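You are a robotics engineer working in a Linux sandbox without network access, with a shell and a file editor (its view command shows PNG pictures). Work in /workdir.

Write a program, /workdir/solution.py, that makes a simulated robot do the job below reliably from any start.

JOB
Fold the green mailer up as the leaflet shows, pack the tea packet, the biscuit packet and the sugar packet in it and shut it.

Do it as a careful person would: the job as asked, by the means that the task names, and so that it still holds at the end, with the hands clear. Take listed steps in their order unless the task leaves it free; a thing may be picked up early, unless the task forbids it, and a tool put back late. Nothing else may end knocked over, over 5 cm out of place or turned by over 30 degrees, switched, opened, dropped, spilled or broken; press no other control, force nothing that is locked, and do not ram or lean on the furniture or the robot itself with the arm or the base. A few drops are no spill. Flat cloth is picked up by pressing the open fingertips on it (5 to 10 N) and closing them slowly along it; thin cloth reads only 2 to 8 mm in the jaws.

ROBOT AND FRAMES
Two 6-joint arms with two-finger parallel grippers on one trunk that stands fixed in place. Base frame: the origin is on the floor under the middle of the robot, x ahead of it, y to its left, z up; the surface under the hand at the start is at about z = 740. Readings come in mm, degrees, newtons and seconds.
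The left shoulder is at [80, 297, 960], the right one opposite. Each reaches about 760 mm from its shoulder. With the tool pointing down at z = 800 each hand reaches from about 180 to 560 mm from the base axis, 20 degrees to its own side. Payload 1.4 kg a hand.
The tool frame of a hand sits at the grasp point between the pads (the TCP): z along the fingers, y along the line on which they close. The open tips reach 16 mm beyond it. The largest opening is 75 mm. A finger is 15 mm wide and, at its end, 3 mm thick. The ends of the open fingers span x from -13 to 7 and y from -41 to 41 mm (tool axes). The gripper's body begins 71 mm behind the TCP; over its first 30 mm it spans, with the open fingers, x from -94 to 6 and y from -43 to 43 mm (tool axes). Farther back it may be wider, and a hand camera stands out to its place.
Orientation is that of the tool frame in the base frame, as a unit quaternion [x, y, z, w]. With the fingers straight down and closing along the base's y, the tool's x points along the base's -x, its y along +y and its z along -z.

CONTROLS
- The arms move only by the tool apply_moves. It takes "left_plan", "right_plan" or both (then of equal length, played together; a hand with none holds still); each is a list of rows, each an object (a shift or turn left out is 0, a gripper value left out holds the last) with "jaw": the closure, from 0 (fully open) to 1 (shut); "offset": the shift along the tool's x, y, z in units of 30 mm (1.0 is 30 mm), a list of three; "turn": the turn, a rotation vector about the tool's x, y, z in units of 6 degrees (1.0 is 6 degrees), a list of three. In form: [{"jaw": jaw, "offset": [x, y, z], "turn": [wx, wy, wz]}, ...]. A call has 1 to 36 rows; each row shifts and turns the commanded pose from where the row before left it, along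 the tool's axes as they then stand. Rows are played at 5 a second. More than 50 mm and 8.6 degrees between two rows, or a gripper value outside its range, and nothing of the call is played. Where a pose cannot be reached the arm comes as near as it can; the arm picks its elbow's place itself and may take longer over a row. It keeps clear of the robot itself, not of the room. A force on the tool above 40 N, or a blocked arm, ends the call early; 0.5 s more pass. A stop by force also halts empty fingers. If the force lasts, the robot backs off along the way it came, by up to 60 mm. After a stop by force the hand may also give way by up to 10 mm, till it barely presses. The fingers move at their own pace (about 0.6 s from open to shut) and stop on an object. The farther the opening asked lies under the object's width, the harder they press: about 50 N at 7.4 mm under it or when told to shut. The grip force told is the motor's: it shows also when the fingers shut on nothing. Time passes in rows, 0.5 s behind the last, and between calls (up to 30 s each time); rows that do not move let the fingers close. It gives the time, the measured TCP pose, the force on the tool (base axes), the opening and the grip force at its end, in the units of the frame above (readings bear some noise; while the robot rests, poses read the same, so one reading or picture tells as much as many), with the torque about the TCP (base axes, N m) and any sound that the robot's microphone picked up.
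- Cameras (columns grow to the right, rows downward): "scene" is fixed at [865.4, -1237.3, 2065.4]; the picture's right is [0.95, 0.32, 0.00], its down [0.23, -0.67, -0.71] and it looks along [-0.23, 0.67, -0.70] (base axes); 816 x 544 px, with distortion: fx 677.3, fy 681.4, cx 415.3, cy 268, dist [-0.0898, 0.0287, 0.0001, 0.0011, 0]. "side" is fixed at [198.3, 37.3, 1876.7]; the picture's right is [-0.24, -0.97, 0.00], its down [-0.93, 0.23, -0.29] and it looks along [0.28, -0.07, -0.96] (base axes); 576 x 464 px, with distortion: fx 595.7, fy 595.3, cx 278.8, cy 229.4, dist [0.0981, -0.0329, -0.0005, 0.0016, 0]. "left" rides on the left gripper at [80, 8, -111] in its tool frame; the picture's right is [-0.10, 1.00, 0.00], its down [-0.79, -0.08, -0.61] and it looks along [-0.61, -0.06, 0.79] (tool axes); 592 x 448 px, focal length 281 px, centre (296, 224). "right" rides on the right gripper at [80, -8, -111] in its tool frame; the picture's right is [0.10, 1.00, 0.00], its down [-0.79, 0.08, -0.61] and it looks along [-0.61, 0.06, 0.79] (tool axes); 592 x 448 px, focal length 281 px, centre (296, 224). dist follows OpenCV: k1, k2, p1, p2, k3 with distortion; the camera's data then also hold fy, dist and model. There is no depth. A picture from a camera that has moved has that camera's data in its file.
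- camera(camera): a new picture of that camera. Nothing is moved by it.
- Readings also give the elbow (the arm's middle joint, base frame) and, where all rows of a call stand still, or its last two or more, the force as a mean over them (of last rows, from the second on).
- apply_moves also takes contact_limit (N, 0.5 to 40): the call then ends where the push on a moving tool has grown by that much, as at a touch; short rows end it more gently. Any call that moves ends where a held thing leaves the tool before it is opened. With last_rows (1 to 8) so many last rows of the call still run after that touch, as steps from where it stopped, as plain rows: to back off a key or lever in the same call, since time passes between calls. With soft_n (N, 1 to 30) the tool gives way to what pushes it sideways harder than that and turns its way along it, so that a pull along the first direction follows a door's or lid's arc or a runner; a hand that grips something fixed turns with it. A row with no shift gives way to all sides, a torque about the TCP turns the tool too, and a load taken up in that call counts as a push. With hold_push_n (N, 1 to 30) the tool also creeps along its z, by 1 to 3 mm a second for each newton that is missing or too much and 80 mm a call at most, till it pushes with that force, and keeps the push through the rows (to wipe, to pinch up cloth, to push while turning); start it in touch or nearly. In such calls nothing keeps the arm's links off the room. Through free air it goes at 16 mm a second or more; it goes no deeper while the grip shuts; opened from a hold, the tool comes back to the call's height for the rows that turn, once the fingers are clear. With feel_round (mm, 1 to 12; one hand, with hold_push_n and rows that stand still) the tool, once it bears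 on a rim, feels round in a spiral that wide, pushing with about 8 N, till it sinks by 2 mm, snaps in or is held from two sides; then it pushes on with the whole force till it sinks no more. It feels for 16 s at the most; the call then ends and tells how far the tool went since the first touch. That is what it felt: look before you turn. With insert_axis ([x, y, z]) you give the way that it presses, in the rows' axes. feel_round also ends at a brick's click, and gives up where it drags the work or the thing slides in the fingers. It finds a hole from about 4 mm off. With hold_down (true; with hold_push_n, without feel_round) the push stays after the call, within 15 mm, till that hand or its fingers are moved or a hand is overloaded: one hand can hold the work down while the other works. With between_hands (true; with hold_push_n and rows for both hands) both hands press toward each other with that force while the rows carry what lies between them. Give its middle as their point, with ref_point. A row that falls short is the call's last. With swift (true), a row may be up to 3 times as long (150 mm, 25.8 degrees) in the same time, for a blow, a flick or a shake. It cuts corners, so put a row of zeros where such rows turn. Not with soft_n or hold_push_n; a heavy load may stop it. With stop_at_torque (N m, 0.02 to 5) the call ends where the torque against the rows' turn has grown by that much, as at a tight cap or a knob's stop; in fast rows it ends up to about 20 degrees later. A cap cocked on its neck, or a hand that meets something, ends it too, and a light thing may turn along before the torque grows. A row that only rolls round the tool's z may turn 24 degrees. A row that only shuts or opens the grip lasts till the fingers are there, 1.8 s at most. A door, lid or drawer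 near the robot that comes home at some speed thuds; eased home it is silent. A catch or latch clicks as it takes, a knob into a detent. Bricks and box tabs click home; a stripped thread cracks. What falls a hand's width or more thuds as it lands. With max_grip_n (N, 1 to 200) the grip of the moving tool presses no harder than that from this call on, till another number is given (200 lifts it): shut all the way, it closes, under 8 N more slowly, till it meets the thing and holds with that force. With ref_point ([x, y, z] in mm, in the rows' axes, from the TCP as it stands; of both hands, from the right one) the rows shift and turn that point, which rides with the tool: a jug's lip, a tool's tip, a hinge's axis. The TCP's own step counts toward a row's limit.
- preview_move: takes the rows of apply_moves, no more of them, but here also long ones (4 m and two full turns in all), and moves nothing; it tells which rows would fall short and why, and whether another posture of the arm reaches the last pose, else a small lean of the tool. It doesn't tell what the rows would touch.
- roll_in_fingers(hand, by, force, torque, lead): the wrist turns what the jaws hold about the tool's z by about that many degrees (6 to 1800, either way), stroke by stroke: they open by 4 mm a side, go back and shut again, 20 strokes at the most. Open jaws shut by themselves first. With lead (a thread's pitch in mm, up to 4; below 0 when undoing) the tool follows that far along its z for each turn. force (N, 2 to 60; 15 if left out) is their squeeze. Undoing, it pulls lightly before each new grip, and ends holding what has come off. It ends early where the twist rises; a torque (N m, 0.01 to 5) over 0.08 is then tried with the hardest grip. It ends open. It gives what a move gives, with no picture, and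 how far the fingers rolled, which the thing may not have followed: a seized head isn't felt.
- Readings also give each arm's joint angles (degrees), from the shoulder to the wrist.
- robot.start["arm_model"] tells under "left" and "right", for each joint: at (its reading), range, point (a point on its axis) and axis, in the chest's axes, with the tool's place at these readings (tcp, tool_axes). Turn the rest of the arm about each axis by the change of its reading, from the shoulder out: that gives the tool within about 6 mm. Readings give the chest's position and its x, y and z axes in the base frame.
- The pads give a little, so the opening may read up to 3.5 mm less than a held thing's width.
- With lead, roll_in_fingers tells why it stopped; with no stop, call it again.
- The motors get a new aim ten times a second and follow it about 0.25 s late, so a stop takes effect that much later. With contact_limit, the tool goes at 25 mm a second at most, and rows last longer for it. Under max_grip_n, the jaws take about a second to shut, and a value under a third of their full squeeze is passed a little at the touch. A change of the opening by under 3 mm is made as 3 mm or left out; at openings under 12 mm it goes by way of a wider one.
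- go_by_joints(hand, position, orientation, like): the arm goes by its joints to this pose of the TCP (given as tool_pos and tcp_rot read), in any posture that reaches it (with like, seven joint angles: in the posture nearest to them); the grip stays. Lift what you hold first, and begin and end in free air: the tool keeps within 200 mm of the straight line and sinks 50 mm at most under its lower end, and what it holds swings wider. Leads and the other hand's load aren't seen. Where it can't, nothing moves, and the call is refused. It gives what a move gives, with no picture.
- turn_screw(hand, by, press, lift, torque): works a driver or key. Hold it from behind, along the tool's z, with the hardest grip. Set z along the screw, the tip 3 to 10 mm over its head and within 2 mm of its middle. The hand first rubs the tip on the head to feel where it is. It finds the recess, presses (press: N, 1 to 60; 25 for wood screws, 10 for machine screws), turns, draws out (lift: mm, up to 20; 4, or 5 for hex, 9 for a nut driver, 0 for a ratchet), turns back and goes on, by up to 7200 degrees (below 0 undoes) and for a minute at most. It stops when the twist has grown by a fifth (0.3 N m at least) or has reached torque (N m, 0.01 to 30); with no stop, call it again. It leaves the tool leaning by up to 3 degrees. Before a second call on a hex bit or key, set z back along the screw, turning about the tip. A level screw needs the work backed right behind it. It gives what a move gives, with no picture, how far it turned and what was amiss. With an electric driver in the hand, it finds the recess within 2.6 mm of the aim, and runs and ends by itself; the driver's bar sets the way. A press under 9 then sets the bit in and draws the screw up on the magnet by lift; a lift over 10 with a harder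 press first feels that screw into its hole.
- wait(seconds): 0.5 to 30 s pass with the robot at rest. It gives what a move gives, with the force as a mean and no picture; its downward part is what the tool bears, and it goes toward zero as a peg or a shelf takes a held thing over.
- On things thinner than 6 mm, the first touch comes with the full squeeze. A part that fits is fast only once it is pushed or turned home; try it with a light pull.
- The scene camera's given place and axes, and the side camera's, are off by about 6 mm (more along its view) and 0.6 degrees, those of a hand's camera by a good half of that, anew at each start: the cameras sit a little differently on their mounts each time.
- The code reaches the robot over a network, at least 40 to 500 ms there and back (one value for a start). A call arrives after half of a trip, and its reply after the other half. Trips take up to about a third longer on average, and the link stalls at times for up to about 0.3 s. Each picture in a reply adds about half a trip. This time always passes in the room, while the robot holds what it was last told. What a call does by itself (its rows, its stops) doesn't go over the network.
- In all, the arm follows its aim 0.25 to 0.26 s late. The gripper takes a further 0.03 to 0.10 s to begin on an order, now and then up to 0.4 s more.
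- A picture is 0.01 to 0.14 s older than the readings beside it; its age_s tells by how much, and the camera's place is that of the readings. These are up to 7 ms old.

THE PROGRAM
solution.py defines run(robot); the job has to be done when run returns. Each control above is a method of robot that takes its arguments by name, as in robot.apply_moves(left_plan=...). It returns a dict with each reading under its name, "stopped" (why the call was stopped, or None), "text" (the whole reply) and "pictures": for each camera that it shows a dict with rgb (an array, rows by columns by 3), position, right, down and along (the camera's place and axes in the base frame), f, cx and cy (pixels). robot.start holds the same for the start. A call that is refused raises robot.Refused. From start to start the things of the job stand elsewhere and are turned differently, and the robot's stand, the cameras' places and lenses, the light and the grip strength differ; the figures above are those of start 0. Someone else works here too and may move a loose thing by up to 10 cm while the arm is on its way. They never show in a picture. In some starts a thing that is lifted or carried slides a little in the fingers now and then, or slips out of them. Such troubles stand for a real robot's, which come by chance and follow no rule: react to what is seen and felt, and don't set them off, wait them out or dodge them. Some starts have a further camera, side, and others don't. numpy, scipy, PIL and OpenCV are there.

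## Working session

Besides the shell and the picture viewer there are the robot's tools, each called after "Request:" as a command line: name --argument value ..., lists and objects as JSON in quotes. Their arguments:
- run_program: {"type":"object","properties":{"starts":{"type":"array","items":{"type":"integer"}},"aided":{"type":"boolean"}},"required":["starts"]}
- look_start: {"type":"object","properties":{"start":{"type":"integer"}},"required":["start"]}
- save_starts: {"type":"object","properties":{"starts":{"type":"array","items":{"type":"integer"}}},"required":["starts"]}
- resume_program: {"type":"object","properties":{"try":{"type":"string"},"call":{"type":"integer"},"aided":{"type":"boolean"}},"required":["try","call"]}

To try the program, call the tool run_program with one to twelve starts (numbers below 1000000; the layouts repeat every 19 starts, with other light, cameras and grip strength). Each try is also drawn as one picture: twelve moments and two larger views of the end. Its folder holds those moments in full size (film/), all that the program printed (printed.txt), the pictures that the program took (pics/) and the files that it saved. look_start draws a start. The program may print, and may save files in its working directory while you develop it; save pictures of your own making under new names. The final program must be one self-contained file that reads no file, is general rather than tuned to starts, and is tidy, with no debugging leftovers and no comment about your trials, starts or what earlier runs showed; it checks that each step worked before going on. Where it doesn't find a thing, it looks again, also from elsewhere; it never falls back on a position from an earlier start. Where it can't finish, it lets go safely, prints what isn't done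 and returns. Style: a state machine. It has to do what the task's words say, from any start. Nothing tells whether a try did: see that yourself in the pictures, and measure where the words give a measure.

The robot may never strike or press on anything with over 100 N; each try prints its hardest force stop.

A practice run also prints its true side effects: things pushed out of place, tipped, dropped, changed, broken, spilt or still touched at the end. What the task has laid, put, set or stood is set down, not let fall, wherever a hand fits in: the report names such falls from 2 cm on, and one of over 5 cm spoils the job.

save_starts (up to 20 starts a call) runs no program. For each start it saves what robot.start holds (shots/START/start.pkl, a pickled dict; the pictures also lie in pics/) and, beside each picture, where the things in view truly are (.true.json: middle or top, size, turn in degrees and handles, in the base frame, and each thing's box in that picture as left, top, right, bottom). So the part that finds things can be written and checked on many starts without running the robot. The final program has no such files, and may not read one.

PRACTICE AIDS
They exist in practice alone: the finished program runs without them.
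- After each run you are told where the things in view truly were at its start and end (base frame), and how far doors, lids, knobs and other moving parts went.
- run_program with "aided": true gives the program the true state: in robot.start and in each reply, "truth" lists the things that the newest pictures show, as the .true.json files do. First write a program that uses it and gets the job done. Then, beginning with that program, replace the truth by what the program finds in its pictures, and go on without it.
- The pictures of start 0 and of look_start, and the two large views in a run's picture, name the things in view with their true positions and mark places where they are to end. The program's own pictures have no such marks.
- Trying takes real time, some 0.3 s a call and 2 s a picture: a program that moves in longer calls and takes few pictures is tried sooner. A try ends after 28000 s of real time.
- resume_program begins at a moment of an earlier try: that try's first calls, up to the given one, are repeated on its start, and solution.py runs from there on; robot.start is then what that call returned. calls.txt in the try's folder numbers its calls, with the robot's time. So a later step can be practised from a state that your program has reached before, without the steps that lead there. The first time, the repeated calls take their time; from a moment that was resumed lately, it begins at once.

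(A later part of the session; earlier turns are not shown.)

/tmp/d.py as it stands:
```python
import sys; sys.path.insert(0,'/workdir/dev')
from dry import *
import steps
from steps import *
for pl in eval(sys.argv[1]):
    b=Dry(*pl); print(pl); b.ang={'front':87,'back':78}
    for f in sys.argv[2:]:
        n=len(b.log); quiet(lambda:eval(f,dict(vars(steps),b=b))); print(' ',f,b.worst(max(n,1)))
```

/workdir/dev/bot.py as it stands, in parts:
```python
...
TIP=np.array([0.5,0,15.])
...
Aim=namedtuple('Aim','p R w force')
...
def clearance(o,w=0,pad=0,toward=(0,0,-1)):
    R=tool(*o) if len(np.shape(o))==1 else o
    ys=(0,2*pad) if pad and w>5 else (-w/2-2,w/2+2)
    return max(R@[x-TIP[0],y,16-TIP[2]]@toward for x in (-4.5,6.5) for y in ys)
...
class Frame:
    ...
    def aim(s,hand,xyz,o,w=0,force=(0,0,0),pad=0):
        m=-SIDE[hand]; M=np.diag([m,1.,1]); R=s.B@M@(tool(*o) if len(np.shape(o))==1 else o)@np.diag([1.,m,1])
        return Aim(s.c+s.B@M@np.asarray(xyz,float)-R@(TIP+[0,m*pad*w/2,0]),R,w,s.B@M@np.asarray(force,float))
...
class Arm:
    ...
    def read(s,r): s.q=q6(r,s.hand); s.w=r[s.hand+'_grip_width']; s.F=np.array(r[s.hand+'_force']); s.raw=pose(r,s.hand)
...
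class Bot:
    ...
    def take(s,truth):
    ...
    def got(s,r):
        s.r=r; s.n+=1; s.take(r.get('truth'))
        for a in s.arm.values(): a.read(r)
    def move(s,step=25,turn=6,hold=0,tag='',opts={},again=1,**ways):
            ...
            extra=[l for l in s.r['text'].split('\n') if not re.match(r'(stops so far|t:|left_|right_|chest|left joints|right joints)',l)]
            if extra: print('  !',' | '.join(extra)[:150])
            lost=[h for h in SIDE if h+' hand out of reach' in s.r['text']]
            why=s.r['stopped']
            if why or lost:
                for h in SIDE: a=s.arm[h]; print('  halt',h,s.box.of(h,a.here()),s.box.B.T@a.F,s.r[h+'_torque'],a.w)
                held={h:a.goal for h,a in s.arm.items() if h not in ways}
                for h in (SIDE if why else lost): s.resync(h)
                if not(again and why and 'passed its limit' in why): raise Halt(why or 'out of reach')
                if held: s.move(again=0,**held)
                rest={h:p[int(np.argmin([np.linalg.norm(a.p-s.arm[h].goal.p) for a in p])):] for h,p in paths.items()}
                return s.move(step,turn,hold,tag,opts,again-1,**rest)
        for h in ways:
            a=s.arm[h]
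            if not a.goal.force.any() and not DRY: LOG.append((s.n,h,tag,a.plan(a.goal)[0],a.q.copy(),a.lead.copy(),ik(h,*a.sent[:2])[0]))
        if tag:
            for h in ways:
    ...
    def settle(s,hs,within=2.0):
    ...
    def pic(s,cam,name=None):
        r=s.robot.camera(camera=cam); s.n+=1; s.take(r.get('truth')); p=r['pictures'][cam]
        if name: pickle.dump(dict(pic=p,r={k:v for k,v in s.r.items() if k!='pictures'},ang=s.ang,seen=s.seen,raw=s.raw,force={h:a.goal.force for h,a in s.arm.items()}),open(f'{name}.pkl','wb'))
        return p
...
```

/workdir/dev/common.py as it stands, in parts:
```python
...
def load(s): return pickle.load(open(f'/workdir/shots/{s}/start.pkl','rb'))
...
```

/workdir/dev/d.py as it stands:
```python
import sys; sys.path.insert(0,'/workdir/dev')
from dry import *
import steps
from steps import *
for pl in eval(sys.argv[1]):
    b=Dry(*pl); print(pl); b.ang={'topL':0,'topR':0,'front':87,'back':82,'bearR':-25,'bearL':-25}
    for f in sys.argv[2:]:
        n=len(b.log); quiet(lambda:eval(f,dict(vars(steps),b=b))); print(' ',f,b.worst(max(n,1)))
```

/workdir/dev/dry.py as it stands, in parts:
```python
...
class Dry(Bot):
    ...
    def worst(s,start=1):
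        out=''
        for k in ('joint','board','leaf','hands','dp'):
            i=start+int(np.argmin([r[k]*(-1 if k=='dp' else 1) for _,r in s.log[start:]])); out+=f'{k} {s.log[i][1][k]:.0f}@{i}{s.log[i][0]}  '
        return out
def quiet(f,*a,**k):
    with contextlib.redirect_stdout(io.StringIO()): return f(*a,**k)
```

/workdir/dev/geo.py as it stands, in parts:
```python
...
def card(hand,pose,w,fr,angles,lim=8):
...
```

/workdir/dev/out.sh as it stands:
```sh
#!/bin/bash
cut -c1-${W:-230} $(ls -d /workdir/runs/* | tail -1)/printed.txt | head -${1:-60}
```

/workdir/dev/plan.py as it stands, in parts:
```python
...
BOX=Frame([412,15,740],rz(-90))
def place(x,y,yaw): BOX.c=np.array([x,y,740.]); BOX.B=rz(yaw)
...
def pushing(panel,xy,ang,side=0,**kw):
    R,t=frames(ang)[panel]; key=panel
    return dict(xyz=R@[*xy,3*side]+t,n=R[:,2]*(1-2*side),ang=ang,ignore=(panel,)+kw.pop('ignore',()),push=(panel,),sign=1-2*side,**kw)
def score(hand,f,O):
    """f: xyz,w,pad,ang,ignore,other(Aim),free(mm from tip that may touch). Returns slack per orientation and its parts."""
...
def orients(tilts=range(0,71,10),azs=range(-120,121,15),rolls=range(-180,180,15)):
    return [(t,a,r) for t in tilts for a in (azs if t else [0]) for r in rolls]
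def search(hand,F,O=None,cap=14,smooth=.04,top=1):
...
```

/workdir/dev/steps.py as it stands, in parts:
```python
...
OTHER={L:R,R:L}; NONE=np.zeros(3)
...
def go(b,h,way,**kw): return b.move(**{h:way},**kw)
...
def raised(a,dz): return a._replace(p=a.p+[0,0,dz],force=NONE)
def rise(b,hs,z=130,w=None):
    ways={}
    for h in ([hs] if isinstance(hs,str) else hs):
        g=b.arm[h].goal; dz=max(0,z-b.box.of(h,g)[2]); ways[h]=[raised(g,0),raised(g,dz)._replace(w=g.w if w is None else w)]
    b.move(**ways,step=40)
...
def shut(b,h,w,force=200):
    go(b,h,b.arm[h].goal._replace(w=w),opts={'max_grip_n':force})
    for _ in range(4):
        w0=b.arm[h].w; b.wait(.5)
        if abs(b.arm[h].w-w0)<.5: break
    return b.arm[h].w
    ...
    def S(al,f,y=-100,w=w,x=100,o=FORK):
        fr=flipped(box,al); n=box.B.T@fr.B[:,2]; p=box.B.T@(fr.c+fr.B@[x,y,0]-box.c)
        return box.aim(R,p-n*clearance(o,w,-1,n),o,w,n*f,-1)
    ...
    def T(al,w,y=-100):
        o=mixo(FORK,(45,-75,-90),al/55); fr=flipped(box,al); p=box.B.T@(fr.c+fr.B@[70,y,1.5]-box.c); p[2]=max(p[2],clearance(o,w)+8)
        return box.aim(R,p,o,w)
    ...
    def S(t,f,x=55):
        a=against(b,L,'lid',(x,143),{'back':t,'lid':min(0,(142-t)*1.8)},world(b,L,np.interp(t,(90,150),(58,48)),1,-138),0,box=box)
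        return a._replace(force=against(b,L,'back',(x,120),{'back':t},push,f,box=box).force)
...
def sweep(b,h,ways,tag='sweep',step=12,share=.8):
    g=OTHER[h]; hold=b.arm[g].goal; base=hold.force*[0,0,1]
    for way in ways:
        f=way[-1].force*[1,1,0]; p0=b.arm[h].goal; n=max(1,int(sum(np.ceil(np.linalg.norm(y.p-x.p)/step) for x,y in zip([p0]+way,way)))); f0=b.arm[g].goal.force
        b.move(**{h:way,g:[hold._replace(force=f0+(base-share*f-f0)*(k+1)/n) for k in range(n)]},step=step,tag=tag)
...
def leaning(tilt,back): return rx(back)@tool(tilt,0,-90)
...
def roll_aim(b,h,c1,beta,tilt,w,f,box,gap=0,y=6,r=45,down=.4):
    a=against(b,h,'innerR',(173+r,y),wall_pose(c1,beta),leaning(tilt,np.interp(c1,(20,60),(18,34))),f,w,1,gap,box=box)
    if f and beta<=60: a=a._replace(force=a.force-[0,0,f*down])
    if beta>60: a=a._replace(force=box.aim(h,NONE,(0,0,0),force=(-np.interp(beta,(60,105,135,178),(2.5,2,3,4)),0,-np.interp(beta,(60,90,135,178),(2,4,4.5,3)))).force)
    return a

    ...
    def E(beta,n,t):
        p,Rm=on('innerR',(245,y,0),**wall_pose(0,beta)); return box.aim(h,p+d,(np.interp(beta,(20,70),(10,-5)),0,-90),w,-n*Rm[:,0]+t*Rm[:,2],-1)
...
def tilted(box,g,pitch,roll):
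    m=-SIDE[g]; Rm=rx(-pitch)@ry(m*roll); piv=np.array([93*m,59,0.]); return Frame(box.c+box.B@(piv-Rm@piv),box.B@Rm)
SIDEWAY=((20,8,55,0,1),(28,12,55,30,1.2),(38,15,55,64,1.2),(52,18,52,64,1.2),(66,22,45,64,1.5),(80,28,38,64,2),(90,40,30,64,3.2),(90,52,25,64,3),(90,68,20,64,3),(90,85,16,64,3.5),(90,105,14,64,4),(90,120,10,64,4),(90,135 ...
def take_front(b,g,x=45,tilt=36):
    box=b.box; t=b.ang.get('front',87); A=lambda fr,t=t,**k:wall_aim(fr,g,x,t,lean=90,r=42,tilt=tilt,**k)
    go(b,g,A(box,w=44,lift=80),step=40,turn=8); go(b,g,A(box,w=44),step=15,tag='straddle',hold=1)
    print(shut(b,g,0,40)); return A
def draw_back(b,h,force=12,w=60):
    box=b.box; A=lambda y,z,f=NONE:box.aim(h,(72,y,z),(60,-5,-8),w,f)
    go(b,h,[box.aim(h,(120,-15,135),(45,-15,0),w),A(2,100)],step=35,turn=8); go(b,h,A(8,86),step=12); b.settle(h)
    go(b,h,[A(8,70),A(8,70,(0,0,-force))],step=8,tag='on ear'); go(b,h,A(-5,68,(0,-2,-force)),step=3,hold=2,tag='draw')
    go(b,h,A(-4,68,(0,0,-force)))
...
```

Request:
resume_program --try "059_start12" --call 231 --aided true

```text
start 12: the program ran to its end; ended at 567 s after 39 calls; force stops 0; side effects: none; picture: runs/061_start12/film.png
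truly, at the start (base frame, mm): green mailer middle [408.0, 50.0, 741.0], turned -90.0 degrees; tea packet middle [303.0, 476.0, 748.0], turned 45.0 degrees; green mailer inside top [412.0, 50.0, 743.0], turned -90.0 degrees; biscuit packet middle [433.0, 354.0, 748.0], turned -27.0 degrees; sugar packet middle [297.0, -202.0, 748.0], turned -116.0 degrees; green mailer right front ear middle [314.0, -67.0, 741.0], turned to -0.0 degrees (shut 90.0, open 0.0); green mailer front wall middle [313.0, 49.0, 741.0], turned to -0.0 degrees (shut 90.0, open 0.0); green mailer right outer wall middle [408.0, -80.0, 741.0], turned to -0.0 degrees (shut 90.0, open 0.0); green mailer left inner wall middle [407.0, 259.0, 741.0], turned to 0.0 degrees (shut 90.0, open 0.0); green mailer right wall top middle [408.0, -120.0, 741.0], turned to 0.0 degrees (shut 90.0, open 0.0); green mailer left wall top middle [407.0, 220.0, 741.0], turned to 0.0 degrees (shut 90.0, open 0.0); green mailer left front ear middle [313.0, 166.0, 741.0], turned to -0.0 degrees (shut 90.0, open 0.0); green mailer right inner wall middle [408.0, -159.0, 741.0], turned to 0.0 degrees (shut 90.0, open 0.0); green mailer left outer wall middle [407.0, 180.0, 741.0], turned to -0.0 degrees (shut 90.0, open 0.0); green mailer right back ear middle [502.0, -66.0, 741.0], turned to 0.0 degrees (shut 90.0, open 0.0); green mailer back wall middle [503.0, 50.0, 741.0], turned to -0.0 degrees (shut 90.0, open 0.0)
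truly, at the end (base frame, mm): green mailer middle [411.0, -2.0, 741.0], turned -88.0 degrees; tea packet middle [303.0, 476.0, 748.0], turned 45.0 degrees; green mailer inside top [415.0, -1.0, 743.0], turned -88.0 degrees; biscuit packet middle [468.0, 452.0, 748.0], turned 0.0 degrees; sugar packet middle [403.0, -396.0, 748.0], turned 180.0 degrees; green mailer left wall top middle [409.0, 89.0, 815.0], turned to 78.1 degrees (shut 90.0, open 0.0); green mailer right wall top middle [414.0, -92.0, 815.0], turned to 89.5 degrees (shut 90.0, open 0.0); green mailer right lid wing middle [484.0, -109.0, 871.0], turned to 0.1 degrees (shut 90.0, open 0.0); green mailer left lid wing middle [478.0, 110.0, 871.0], turned to -1.2 degrees (shut 90.0, open 0.0); green mailer left inner wall middle [409.0, 85.0, 780.0], turned to 101.2 degrees (shut 90.0, open 0.0); green mailer right inner wall middle [413.0, -88.0, 779.0], turned to 90.0 degrees (shut 90.0, open 0.0); green mailer right outer wall middle [414.0, -95.0, 778.0], turned to 89.6 degrees (shut 90.0, open 0.0); green mailer left outer wall middle [409.0, 92.0, 778.0], turned to 89.7 degrees (shut 90.0, open 0.0); green mailer left front ear middle [376.0, 88.0, 777.0], turned to 89.5 degrees (shut 90.0, open 0.0); green mailer right front ear middle [381.0, -92.0, 777.0], turned to 89.5 degrees (shut 90.0, open 0.0); green mailer lid middle [481.0, 0.0, 871.0], turned to -9.3 degrees (shut 90.0, open 0.0)
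truly, parts that move: green mailer right front ear turns from 90 (shut) to 0 (open) degrees: -0 at the start, -0 to 90 on the way, 89.5 at the end; green mailer front wall turns from 90 (shut) to 0 (open) degrees: -0 at the start, -0 to 90.4 on the way, 89.6 at the end; green mailer right outer wall turns from 90 (shut) to 0 (open) degrees: -0 at the start, -0 to 90.3 on the way, 89.6 at the end; green mailer left inner wall turns from 90 (shut) to 0 (open) degrees: 0 at the start, 0 to 110.5 on the way, 101.2 at the end; green mailer right wall top turns from 90 (shut) to 0 (open) degrees: 0 at the start, 0 to 99.5 on the way, 89.5 at the end; green mailer left wall top turns from 90 (shut) to 0 (open) degrees: 0 at the start, 0 to 79.8 on the way, 78.1 at the end; green mailer left front ear turns from 90 (shut) to 0 (open) degrees: -0 at the start, -0 to 89.9 on the way, 89.5 at the end; green mailer right inner wall turns from 90 (shut) to 0 (open) degrees: 0 at the start, 0 to 109.5 on the way, 90 at the end
5] w9 | [404.0, -6.0, 743.0] -91.0 1 outerR=13 topR=11 innerR=10 back=89
242 sweep r at[206.4  15.7  58. ] e[ 1.5 -1.5 -2.5] F[ 2.8  2.6 -3.2] w64 242 sweep l at[88.3 -9.1 39.1] e[-1.6 -2.1 -2.9] F[ 1.  -0.2 11.2] w9 | [404.0, -6.0, 743.0] -91.0 1 outerR=36 innerR=9 back=86
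243 sweep r at[120.2  12.7 104.1] e[-0.9 -4.4 -3.8] F[ 1.6  1.1 -2.5] w64 243 sweep l at[87.9 -8.9 39.4] e[-2.  -1.9 -2.6] F[ 1.  -1.2 10.8] w9 | [404.0, -6.0, 742.0] -91.0 0 fearR=89 outerR=87 topR=6 innerR=6 bearR=89
244 sweep r at[91.3  6.1 93.3] e[ 3.9 -7.5 -8.1] F[ 3.6 -2.6  1.4] w64 244 sweep l at[87.6 -9.1 39.4] e[-2.4 -2.1 -2.6] F[ 1.4 -0.2 12.6] w9 | [404.0, -6.0, 742.0] -91.0 0 outerR=90 topR=40 innerR=13 bearR=90
245 sweep r at[84.   3.8 76.4] e[-4.3 -7.1 -4.2] F[ 2.5 -2.1  2.3] w64 245 sweep l at[87.9 -9.1 38.8] e[-2.1 -2.1 -3.2] F[ 2.5 -0.5 10.5] w9 | [404.0, -6.0, 741.0] -91.0 0 topR=70
246 sweep r at[72.2  1.7 54.9] e[-9.8 -7.4 -2.8] F[ 1.6 -2.   2.3] w64 246 sweep l at[88.  -9.1 38.8] e[-2.  -2.1 -3.2] F[ 2.6 -2.  11.1] w9 | [404.0, -6.0, 741.0] -91.0 0 topR=99 innerR=11
247 sweep r at[66.8  1.4 33.8] e[-19.1  -4.6   0.6] F[ 2.5 -2.2  2. ] w56 247 sweep l at[87.8 -9.4 38.7] e[-2.1 -2.4 -3.3] F[ 1.5 -1.6 10.6] w9 | [404.0, -6.0, 741.0] -91.0 0 innerR=32
249 in r at[81.6  3.1 23.1] e[-8.5 -3.4 -1.9] F[-1.3  0.6  2.3] w30 | [404.0, -6.0, 741.0] -90.0 0 innerR=60
9.7
  ! heard: click, click
SAVED pinr call 258
9.2
261 down 20 r at[88.8  2.5 10.1] e[  1.8  -7.5 -10.9] F[ 0.3 -2.4 16.5] w9 | [403.0, -1.0, 741.0] -89.0 0 front=90 topR=84 topL=78 innerR=96
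84.2
262 down 28 r at[89.4  2.1  8.1] e[  2.4  -8.  -12.9] F[-1.2 -2.3 23.7] w9 | [403.0, -1.0, 742.0] -89.0 0 topR=90 innerR=90
90.2
263 down 32 r at[91.3 -1.6  2.8] e[  4.2 -11.7 -18.2] F[-0.6 -2.2 25.9] w9 | [403.0, -1.0, 742.0] -89.0 0 
90.2
264 down 36 r at[90.7 -1.9  2. ] e[  3.7 -11.9 -19. ] F[-0.5 -2.8 31.1] w9 | [403.0, -1.0, 742.0] -89.0 0 
90.3
265 down 36 r at[91.1 -1.6  2.4] e[  4.1 -11.7 -18.6] F[ 0.1 -1.7 30.3] w9 | [403.0, -1.0, 742.0] -89.0 0 
90.3
266 down 38 r at[90.6 -1.5  2.1] e[  3.6 -11.6 -18.9] F[ 0.1 -2.7 33. ] w9 | [403.0, -1.0, 742.0] -89.0 0 
90.3
267 easy r at[90.3  1.2 18.1] e[ 3.4 -1.8 -2.9] F[-0.4  0.6 -2.8] w9 | [410.0, -1.0, 748.0] -89.0 2 
{'fearR': 89.5, 'front': 89.6, 'outerR': 89.6, 'innerL': 101.2, 'topR': 89.5, 'topL': 78.1, 'fearL': 89.5, 'innerR': 90.0, 'outerL': 89.7, 'bearR': 89.5, 'back': 85.7, 'bearL': 89.5, 'wingL': -1.2, 'lid': -9.3, 'wingR': 0.1, 'tuck': -1.0}
SAVED sr call 270
```

```bash
cd /workdir; W=270 dev/out.sh 12 | sed 's/ [0-9]* sweep l at.*w[0-9]* |/ |/'
```

```text
234 straddle l at[89.4 -6.3 39.5] e[-0.6 -1.3 -2.5] F[ 0.1 -0.4  1.2] w40 | [402.0, -6.0, 741.0] -91.0 0 topL=79
8.9
237 tilt l at[95.1 -8.3 40.2] e[-1.7 -1.3 -1.5] F[-1.   2.5 -0.3] w9 | [404.0, -4.0, 760.0] -91.0 11 topL=80 back=90
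239 under r at[215.4   4.4  23.2] e[ 1.4  0.4 -1.8] F[ 2.3  3.4 -2.4] w0 | [404.0, -4.0, 760.0] -91.0 11 outerR=2
241 lower l at[87.6 -9.3 39.1] e[-2.3 -2.3 -2.9] F[ 1.1 -0.8  8.5] w9 | [404.0, -6.0, 743.0] -91.0 1 outerR=13 topR=11 innerR=10 back=89
242 sweep r at[206.4  15.7  58. ] e[ 1.5 -1.5 -2.5] F[ 2.8  2.6 -3.2] w64 | [404.0, -6.0, 743.0] -91.0 1 outerR=36 innerR=9 back=86
243 sweep r at[120.2  12.7 104.1] e[-0.9 -4.4 -3.8] F[ 1.6  1.1 -2.5] w64 | [404.0, -6.0, 742.0] -91.0 0 fearR=89 outerR=87 topR=6 innerR=6 bearR=89
244 sweep r at[91.3  6.1 93.3] e[ 3.9 -7.5 -8.1] F[ 3.6 -2.6  1.4] w64 | [404.0, -6.0, 742.0] -91.0 0 outerR=90 topR=40 innerR=13 bearR=90
245 sweep r at[84.   3.8 76.4] e[-4.3 -7.1 -4.2] F[ 2.5 -2.1  2.3] w64 | [404.0, -6.0, 741.0] -91.0 0 topR=70
246 sweep r at[72.2  1.7 54.9] e[-9.8 -7.4 -2.8] F[ 1.6 -2.   2.3] w64 | [404.0, -6.0, 741.0] -91.0 0 topR=99 innerR=11
247 sweep r at[66.8  1.4 33.8] e[-19.1  -4.6   0.6] F[ 2.5 -2.2  2. ] w56 | [404.0, -6.0, 741.0] -91.0 0 innerR=32
249 in r at[81.6  3.1 23.1] e[-8.5 -3.4 -1.9] F[-1.3  0.6  2.3] w30 | [404.0, -6.0, 741.0] -90.0 0 innerR=60
```

```bash
cd /workdir; python3 - <<'E'
s=open('dev/steps.py').read()
i=s.index('def draw_back')
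s=s[:i]+'''def draw_back(b,h,force=10,w=60):
    box=b.box; A=lambda y,z,f=NONE:box.aim(h,(72,y,z),(60,-5,-8),w,f); above=box.aim(h,(120,-15,135),(45,-15,0),w)
    go(b,h,[above,A(2,100)],step=35,turn=8); go(b,h,A(8,86),step=12); b.settle(h)
    go(b,h,[A(8,70),A(8,70,(0,0,-force))],step=8,tag='on ear'); go(b,h,A(-5,68,(0,-2,-force)),step=3,hold=2,tag='draw')
    go(b,h,[A(-5,69),A(-5,88),above],tag='off')
def take_side(b,g):
    box=b.box; A=lambda fr,t=0,w=0,lift=0,force=NONE:fr.aim(g,(90,-5,42+lift),leaning(0,22),w,np.array(force)*[0,0,1])
    go(b,g,A(box,w=40,lift=80),step=40,turn=8); go(b,g,A(box,w=40),step=15,tag='straddle',hold=1)
    print(shut(b,g,0,40)); return A
def side(b,h,first=True):
    g=OTHER[h]; box=b.box; o=leaning(55,18); E=lambda x,z:box.aim(h,(x,6,z),o,0)
    go(b,h,E(285,90),step=40,turn=8)
    A=take_front(b,g) if first else take_side(b,g); T=lambda u:A(tilted(box,g,5*u*first,(10 if first else 12)*u),89,w=0)
    go(b,g,[T(0),T(.5),T(1)],step=10,turn=3,tag='tilt'); b.pic('scene','tilt'+h)
    go(b,h,[E(280,28),E(255,25),E(212,25)],step=15,tag='under'); b.pic('scene','under'+h)
    go(b,g,[T(.5),T(0),A(box,89,w=0,force=(0,0,-16 if first else -8))],step=10,turn=3,tag='lower')
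    box=b.box; S=lambda k,r=45:roll_aim(b,h,*k,box,r=r)
    sweep(b,h,[[S(k) for k in SIDEWAY[i:j]] for i,j in ((0,3),(3,6))],step=7)
    if first:
        sweep(b,h,[[S((90,28,34,64,2.5))],[S(k[:4]+(0,)) for k in SIDEWAY[5:1:-1]]],step=12,tag='ears in')
        go(b,g,A(box,89,w=0)); shut(b,g,36); go(b,g,A(box,89,w=36,lift=60),tag='let go'); draw_back(b,g)
        b.pic('scene','half'+h); box=b.box; A=take_front(b,g); go(b,g,A(box,88,w=0,force=(0,0,-16)))
        sweep(b,h,[[S(k) for k in SIDEWAY[3:6]]],step=10)
    sweep(b,h,[[S(k) for k in SIDEWAY[6:8]]],step=7)
    way=[S(k[:4]+(k[4]*45/r,),r) for k,r in zip(SIDEWAY[8:14],(38,32,35,40,47,52))]
    sweep(b,h,[way[:2],way[2:4],way[4:]],step=7,share=.5)
    b.pic('scene','roll'+h); P=lambda z,w,f:box.aim(h,(90,8,z),leaning(0,34),w,f)
    go(b,h,[P(28,44,(-2,0,-4)),P(25,30,(-2,0,-4))],step=4,hold=2,tag='in')
    go(b,g,b.arm[g].goal._replace(force=NONE)); shut(b,g,36); b.clicks=0
    print(shut(b,h,0,30)); rise(b,g,130); seat(b,h)
    rise(b,h,130); print(b.ang)
def seat(b,h):
    box=b.box; A=lambda f,y=0,back=34:box.aim(h,(90,8+y,21),leaning(0,back),0,(0,.1*f,-f))
    print(shut(b,h,0,4))
    for f in (24,30,34,36,36,38):
        go(b,h,[A(f),A(f,2),A(f,-2),A(f)],tag=f'down {f}',hold=2); print(b.ang['top'+h[0].upper()])
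        if b.clicks>=2: break
    shut(b,h,30); go(b,h,A(0)._replace(w=30),tag='easy')
'''
open('dev/steps.py','w').write(s)
s=open('dev/bot.py').read()
s=s.replace("s.r=r; s.n+=1; s.take(r.get('truth'))\n        for a","s.r=r; s.n+=1; s.take(r.get('truth')); s.clicks=getattr(s,'clicks',0)+r['text'].count('click')\n        for a")
s=s.replace("if not(again and why and 'passed its limit' in why)","if not(again and why and ('passed its limit' in why or 'left the tool' in why))")
open('dev/bot.py','w').write(s)
E
python3 dev/d.py "[(402,6,-91)]" "side(b,L)" "side(b,R,False)"
cat > tmp/s.py <<'E'
import sys; sys.path.insert(0,'/workdir/dev')
from plan import *
place(405,0,-90)
ang=dict(front=90,back=88,lid=-9,**{k+s:90 for k in ('fear','bear','outer','top','inner') for s in 'LR'})
for y in (0,-8):
  for az in (0,-15,-30,-45,-90):
    row=[]
    for t in (0,10,20,30,40):
        o=(t,az,0); s,out,Q=score('left',dict(xyz=(0,y,7),w=64,ang=ang,free=10),[o]); row.append('%3.0f/%3.0f'%(out[0,0],out[0,2]))
    print(y,az,*row,sep='   ')
E
python3 tmp/s.py
```

```text
(402, 6, -91)
  side(b,L) joint 17@1go:9  board 10@39down 38  leaf 99@1go:9  hands 37@33go:9  dp 146@39down 38  
  side(b,R,False) joint 27@50sweep  board 10@67down 38  leaf 99@43go:9  hands 44@55sweep  dp 147@67down 38  
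0   0    32/-10    45/ -9    57/-11    64/-10    55/-11
0   -15    30/-20    47/-11    62/ -3    70/ -2    61/ -2
0   -30    27/-31    48/-14    65/ -2    68/ -2    56/ -2
0   -45    26/-42    48/-17    66/ -2    66/ -2    54/ -2
0   -90    31/-30    46/-23    60/  1    67/ 11    59/  1
-8   0    33/ -2    46/ -2    58/ -2    64/ -2    55/ -3
-8   -15    31/-12    48/ -3    63/ -2    69/ -2    59/ -3
-8   -30    30/-24    49/ -6    66/ -2    66/ -3    55/ -3
-8   -45    30/-33    49/ -8    68/ -2    65/ -2    53/ -3
-8   -90    32/-33    47/-14    61/  7    67/  5    59/ -2
```

```bash
cd /workdir; python3 - <<'E'
import json,glob,numpy as np
for s in range(19):
    T={}
    for f in glob.glob(f'shots/{s}/**/*.true.json',recursive=True):
        for t in json.load(open(f))['things']: T[t['name']]=t
    print(s,'side' if glob.glob(f'shots/{s}/pics/*side*.png') else '    ',*[f"{n[:3]}({T[n]['centre'][0]:.0f},{T[n]['centre'][1]:.0f},{T[n]['yaw']:.0f})" if n in T else n[:3]+'?' for n in ('green mailer','tea packet','biscuit packet','sugar packet')],[n for n in T if 'mailer' not in n and 'packet' not in n],sep='  ')
E
```

```text
0  side  gre(449,50,-57)  tea(373,398,-24)  bis(532,409,-113)  sug(481,-223,-51)  []
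1  side  gre(506,18,113)  tea(370,368,-38)  bis(585,255,-108)  sug(437,-332,-109)  []
2  side  gre(407,51,-68)  tea(541,334,177)  bis(328,374,165)  sug(301,-214,55)  []
3  side  gre(398,27,-58)  tea(364,323,176)  bis(507,348,55)  sug(345,-200,128)  []
4  side  gre(470,54,-46)  tea(378,435,65)  bis(427,309,179)  sug(382,-350,-48)  []
5  side  gre(464,-28,149)  tea(529,277,-151)  bis(332,213,-79)  sug(534,-309,102)  []
6  side  gre(455,-142,53)  tea(333,301,-109)  bis(560,150,126)  sug(343,-433,-71)  []
7  side  gre(310,3,-91)  tea(439,266,176)  bis(388,381,93)  sug(417,-380,7)  []
8  side  gre(398,77,-67)  tea(440,499,-164)  bis(335,408,163)  sug(503,-230,-144)  []
9  side  gre(453,105,-88)  tea(661,330,0)  bis(657,435,-176)  sug(408,-241,118)  []
10  side  gre(375,-75,-40)  tea(237,230,124)  bis(297,353,-77)  sug(269,-333,-129)  []
11  side  gre(401,-124,-90)  tea(392,214,139)  bis(569,248,82)  sug(570,-335,-106)  []
12  side  gre(408,50,-90)  tea(303,476,45)  bis(433,354,-27)  sug(297,-202,-116)  []
13  side  gre(421,25,-101)  tea(420,459,-10)  bis(582,301,170)  sug(393,-291,-59)  []
14  side  gre(450,16,-32)  tea(426,470,107)  bis(359,266,-28)  sug(389,-223,-89)  []
15  side  gre(378,95,-77)  tea(565,512,54)  bis(580,391,90)  sug(323,-192,-120)  []
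16  side  gre(433,-37,-33)  tea(538,432,67)  bis(686,314,78)  sug(496,-397,-78)  []
17  side  gre(492,-158,-147)  tea(561,193,-52)  bis(360,107,21)  sug(350,-425,-60)  []
18  side  gre(524,-123,35)  tea(349,245,-157)  bis(486,238,-8)  sug(334,-465,-63)  []
```

```bash
cd /workdir; cat > tmp/s.py <<'E'
import sys; sys.path.insert(0,'/workdir/dev')
from plan import *
place(405,0,-90)
ang=dict(front=90,back=89,lid=-9,**{k+s:90 for k in ('fear','bear','outer','top','inner') for s in 'LR'})
for x,y in ((0,0),(0,-8),(15,-8)):
  for az in (0,-15,-30,-45,-90):
    row=[]
    for t in (20,30,40):
        a=BOX.aim('left',(x,y,8),(t,az,0),64); c=geo.card('left',a[:2],64,(BOX.c,BOX.B),ang,lim=25); c.pop('base',0); c.pop('table',0)
        row.append(' '.join(f'{k}:{v[1]}:{v[0]:.0f}' for k,v in sorted(c.items(),key=lambda kv:kv[1][0])[:2]).ljust(36))
    print(x,y,az,*row,sep=' ')
E
python3 tmp/s.py
```

```text
0 0 0 lid:j5:-1 tuck:j5:1                  tuck:j5:0 lid:j5:2                   tuck:j5:-1 lid:j5:1                 
0 0 -15 front:f-2:-2 lid:f+2:-2              front:f-2:-2 tuck:j5:1               front:body:-2 lid:f+2:7             
0 0 -30 lid:f+2:-2 front:f-2:-1              front:f-2:-2 lid:f+3:-2              front:f-3:-2 lid:f+2:6              
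0 0 -45 lid:f+2:-2 front:f-3:-1              front:f-2:-2 lid:f+2:-2              front:f-2:-2 innerL:body:8          
0 0 -90 lid:f+2:-0 tuck:j5:8                 front:body:12 lid:f+2:18             front:body:-1                       
0 -8 0 front:f-2:-1 lid:j5:-0               front:f-2:-1 tuck:j5:0               front:f-2:-1 tuck:j5:-1             
0 -8 -15 front:f-2:-2 tuck:j5:0               front:f-3:-2 lid:f+2:9               front:f-2:-2 innerL:body:10         
0 -8 -30 front:f-2:-2 lid:f+3:-2              front:f-1:-2 lid:f+2:3               front:f-2:-2 innerL:body:7          
0 -8 -45 lid:f+2:-2 front:f-2:-1              front:f-2:-2 lid:f+2:2               front:f-3:-2 innerL:body:8          
0 -8 -90 lid:f+2:8 tuck:j5:17                 front:body:5                         front:f-3:-1                        
15 -8 0 front:f-2:-1 tuck:j5:0               front:f-2:-1 tuck:j5:-1              front:f-2:-1 lid:j5:-1              
15 -8 -15 front:f-2:-2 tuck:j5:-1              front:f-3:-2 tuck:j5:8               front:f-2:-2 innerL:body:-1         
15 -8 -30 front:f-2:-2 lid:f+3:-2              front:f-1:-2 lid:f+2:3               front:f-2:-2 innerL:f+3:-1          
15 -8 -45 lid:f+2:-2 front:f-2:-1              front:f-2:-2 innerL:f+3:1            front:f-3:-2 innerL:f+3:-1          
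15 -8 -90 lid:f+2:8 wingL:f+2:15               front:body:5 innerL:f+2:16           front:f-3:-1 innerL:f+3:16          
```

```bash
cd /workdir; cat >> dev/steps.py <<'E'
def pack(b,name,level,tilt=27):
    c,yaw,size=b.mem[name]; h=L if c[1]>0 else R; w=size[1]+20; T=ry(tilt)@np.diag([1.,-1,-1]); dz=2+clearance(T)
    a=max((Aim(np.array([*c[:2],740+dz])-rz(yaw+f)@T@TIP,rz(yaw+f)@T,w,NONE) for f in (0,180)),key=lambda a:ik(h,a.p,a.R)[1])
    go(b,h,raised(a,110),step=40,turn=8); go(b,h,[raised(a,25)]); b.settle(h); go(b,h,a,step=10,tag='down',hold=1)
    print(shut(b,h,0,12)); box=b.box; P=lambda x,y,z,w=0,f=NONE:box.aim(h,(x,y,z+dz),leaning(0,tilt),w,f)
    go(b,h,[raised(b.arm[h].goal,110),P(200,-25,110),P(60,-10,105),P(0,3,92)],step=35,turn=8,tag='over'); b.settle(h)
    go(b,h,[P(0,3,level+12),P(0,3,level-1)],step=9,tag='set',hold=1); shut(b,h,size[1]+10); b.pic('scene'); print(b.mem[name])
    go(b,h,[P(0,0,100,size[1]+10),P(60,-20,130,size[1]+10),P(230,-60,150,size[1]+10)],step=30,tag='out')
E
cat > tmp/s.py <<'E'
import sys; sys.path.insert(0,'/workdir/dev')
from plan import *
from steps import leaning
place(405,0,-90)
ang=dict(front=90,back=88,lid=-9,**{k+s:90 for k in ('fear','bear','outer','top','inner') for s in 'LR'})
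other=BOX.aim('left',(90,-5,42),leaning(0,22),9)
F=[pushing('wingR',(133,196),dict(ang,wingR=t,lid=l),other=other) for t,l in ((0,-9),(25,0),(60,-4),(90,-9),(115,-12),(135,-14))]
O=search('right',F,orients(range(30,91,10),range(-90,31,15),range(-180,1,15)),top=2)
E
python3 tmp/s.py
python3 - <<'E'
import sys; sys.path.insert(0,'/workdir/dev')
from dry import *
from steps import *
b=Dry(411,-2,-88); b.mem.update(tea=(np.array([303,476,748]),45,[92,54,17]),biscuit=(np.array([468,452,748]),0,[88,48,16]),sugar=(np.array([403,-396,748]),180,[72,38,16]))
for n,l in (('tea',3),('biscuit',20),('sugar',36)):
    k=len(b.log); quiet(pack,b,n,l); print(b.worst(max(k,1)))
E
```

```text
[133.  75. 137.] (80, 0, -90) slack 6 joint,table,card,room,other [  8. 105.   6.  34.  82.] best 6
[129.  44. 139.] (70, 0, -90) slack 14 joint,table,card,room,other [ 18. 122.  29.  88.  82.] best 24
[109.  25. 143.] (70, -15, -90) slack 19 joint,table,card,room,other [ 24. 126.  43. 144.  82.] best 28
[ 84.  24. 147.] (70, -15, -90) slack 21 joint,table,card,room,other [ 27. 130.  50. 140.  82.] best 28
[ 62.  32. 148.] (70, -15, -90) slack 23 joint,table,card,room,other [ 29. 131.  31. 147.  82.] best 28
[ 47.  44. 146.] (70, -15, -90) slack 18 joint,table,card,room,other [ 30. 130.  18. 147.  82.] best 28

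[133.  75. 137.] (80, 0, -90) slack 6 joint,table,card,room,other [  8. 105.   6.  34.  82.] best 6
[129.  44. 139.] (70, -15, -75) slack 16 joint,table,card,room,other [ 23. 124.  16. 136.  82.] best 24
[109.  25. 143.] (70, -15, -75) slack 19 joint,table,card,room,other [ 24. 128.  42. 146.  82.] best 28
[ 84.  24. 147.] (70, -15, -75) slack 22 joint,table,card,room,other [ 27. 132.  43. 142.  82.] best 28
[ 62.  32. 148.] (70, -15, -75) slack 24 joint,table,card,room,other [ 29. 133.  30. 148.  82.] best 28
[ 47.  44. 146.] (70, -15, -75) slack 17 joint,table,card,room,other [ 31. 132.  17. 149.  82.] best 28

joint 28@2down  board 16@2down  leaf 99@1go:9  hands 0@7out  dp 16@5set  
joint 44@15out  board 67@12over  leaf 99@8go:9  hands 0@15out  dp 15@13set  
joint 17@16go:9  board 77@23out  leaf 99@16go:9  hands 98@23out  dp 15@21set  
```

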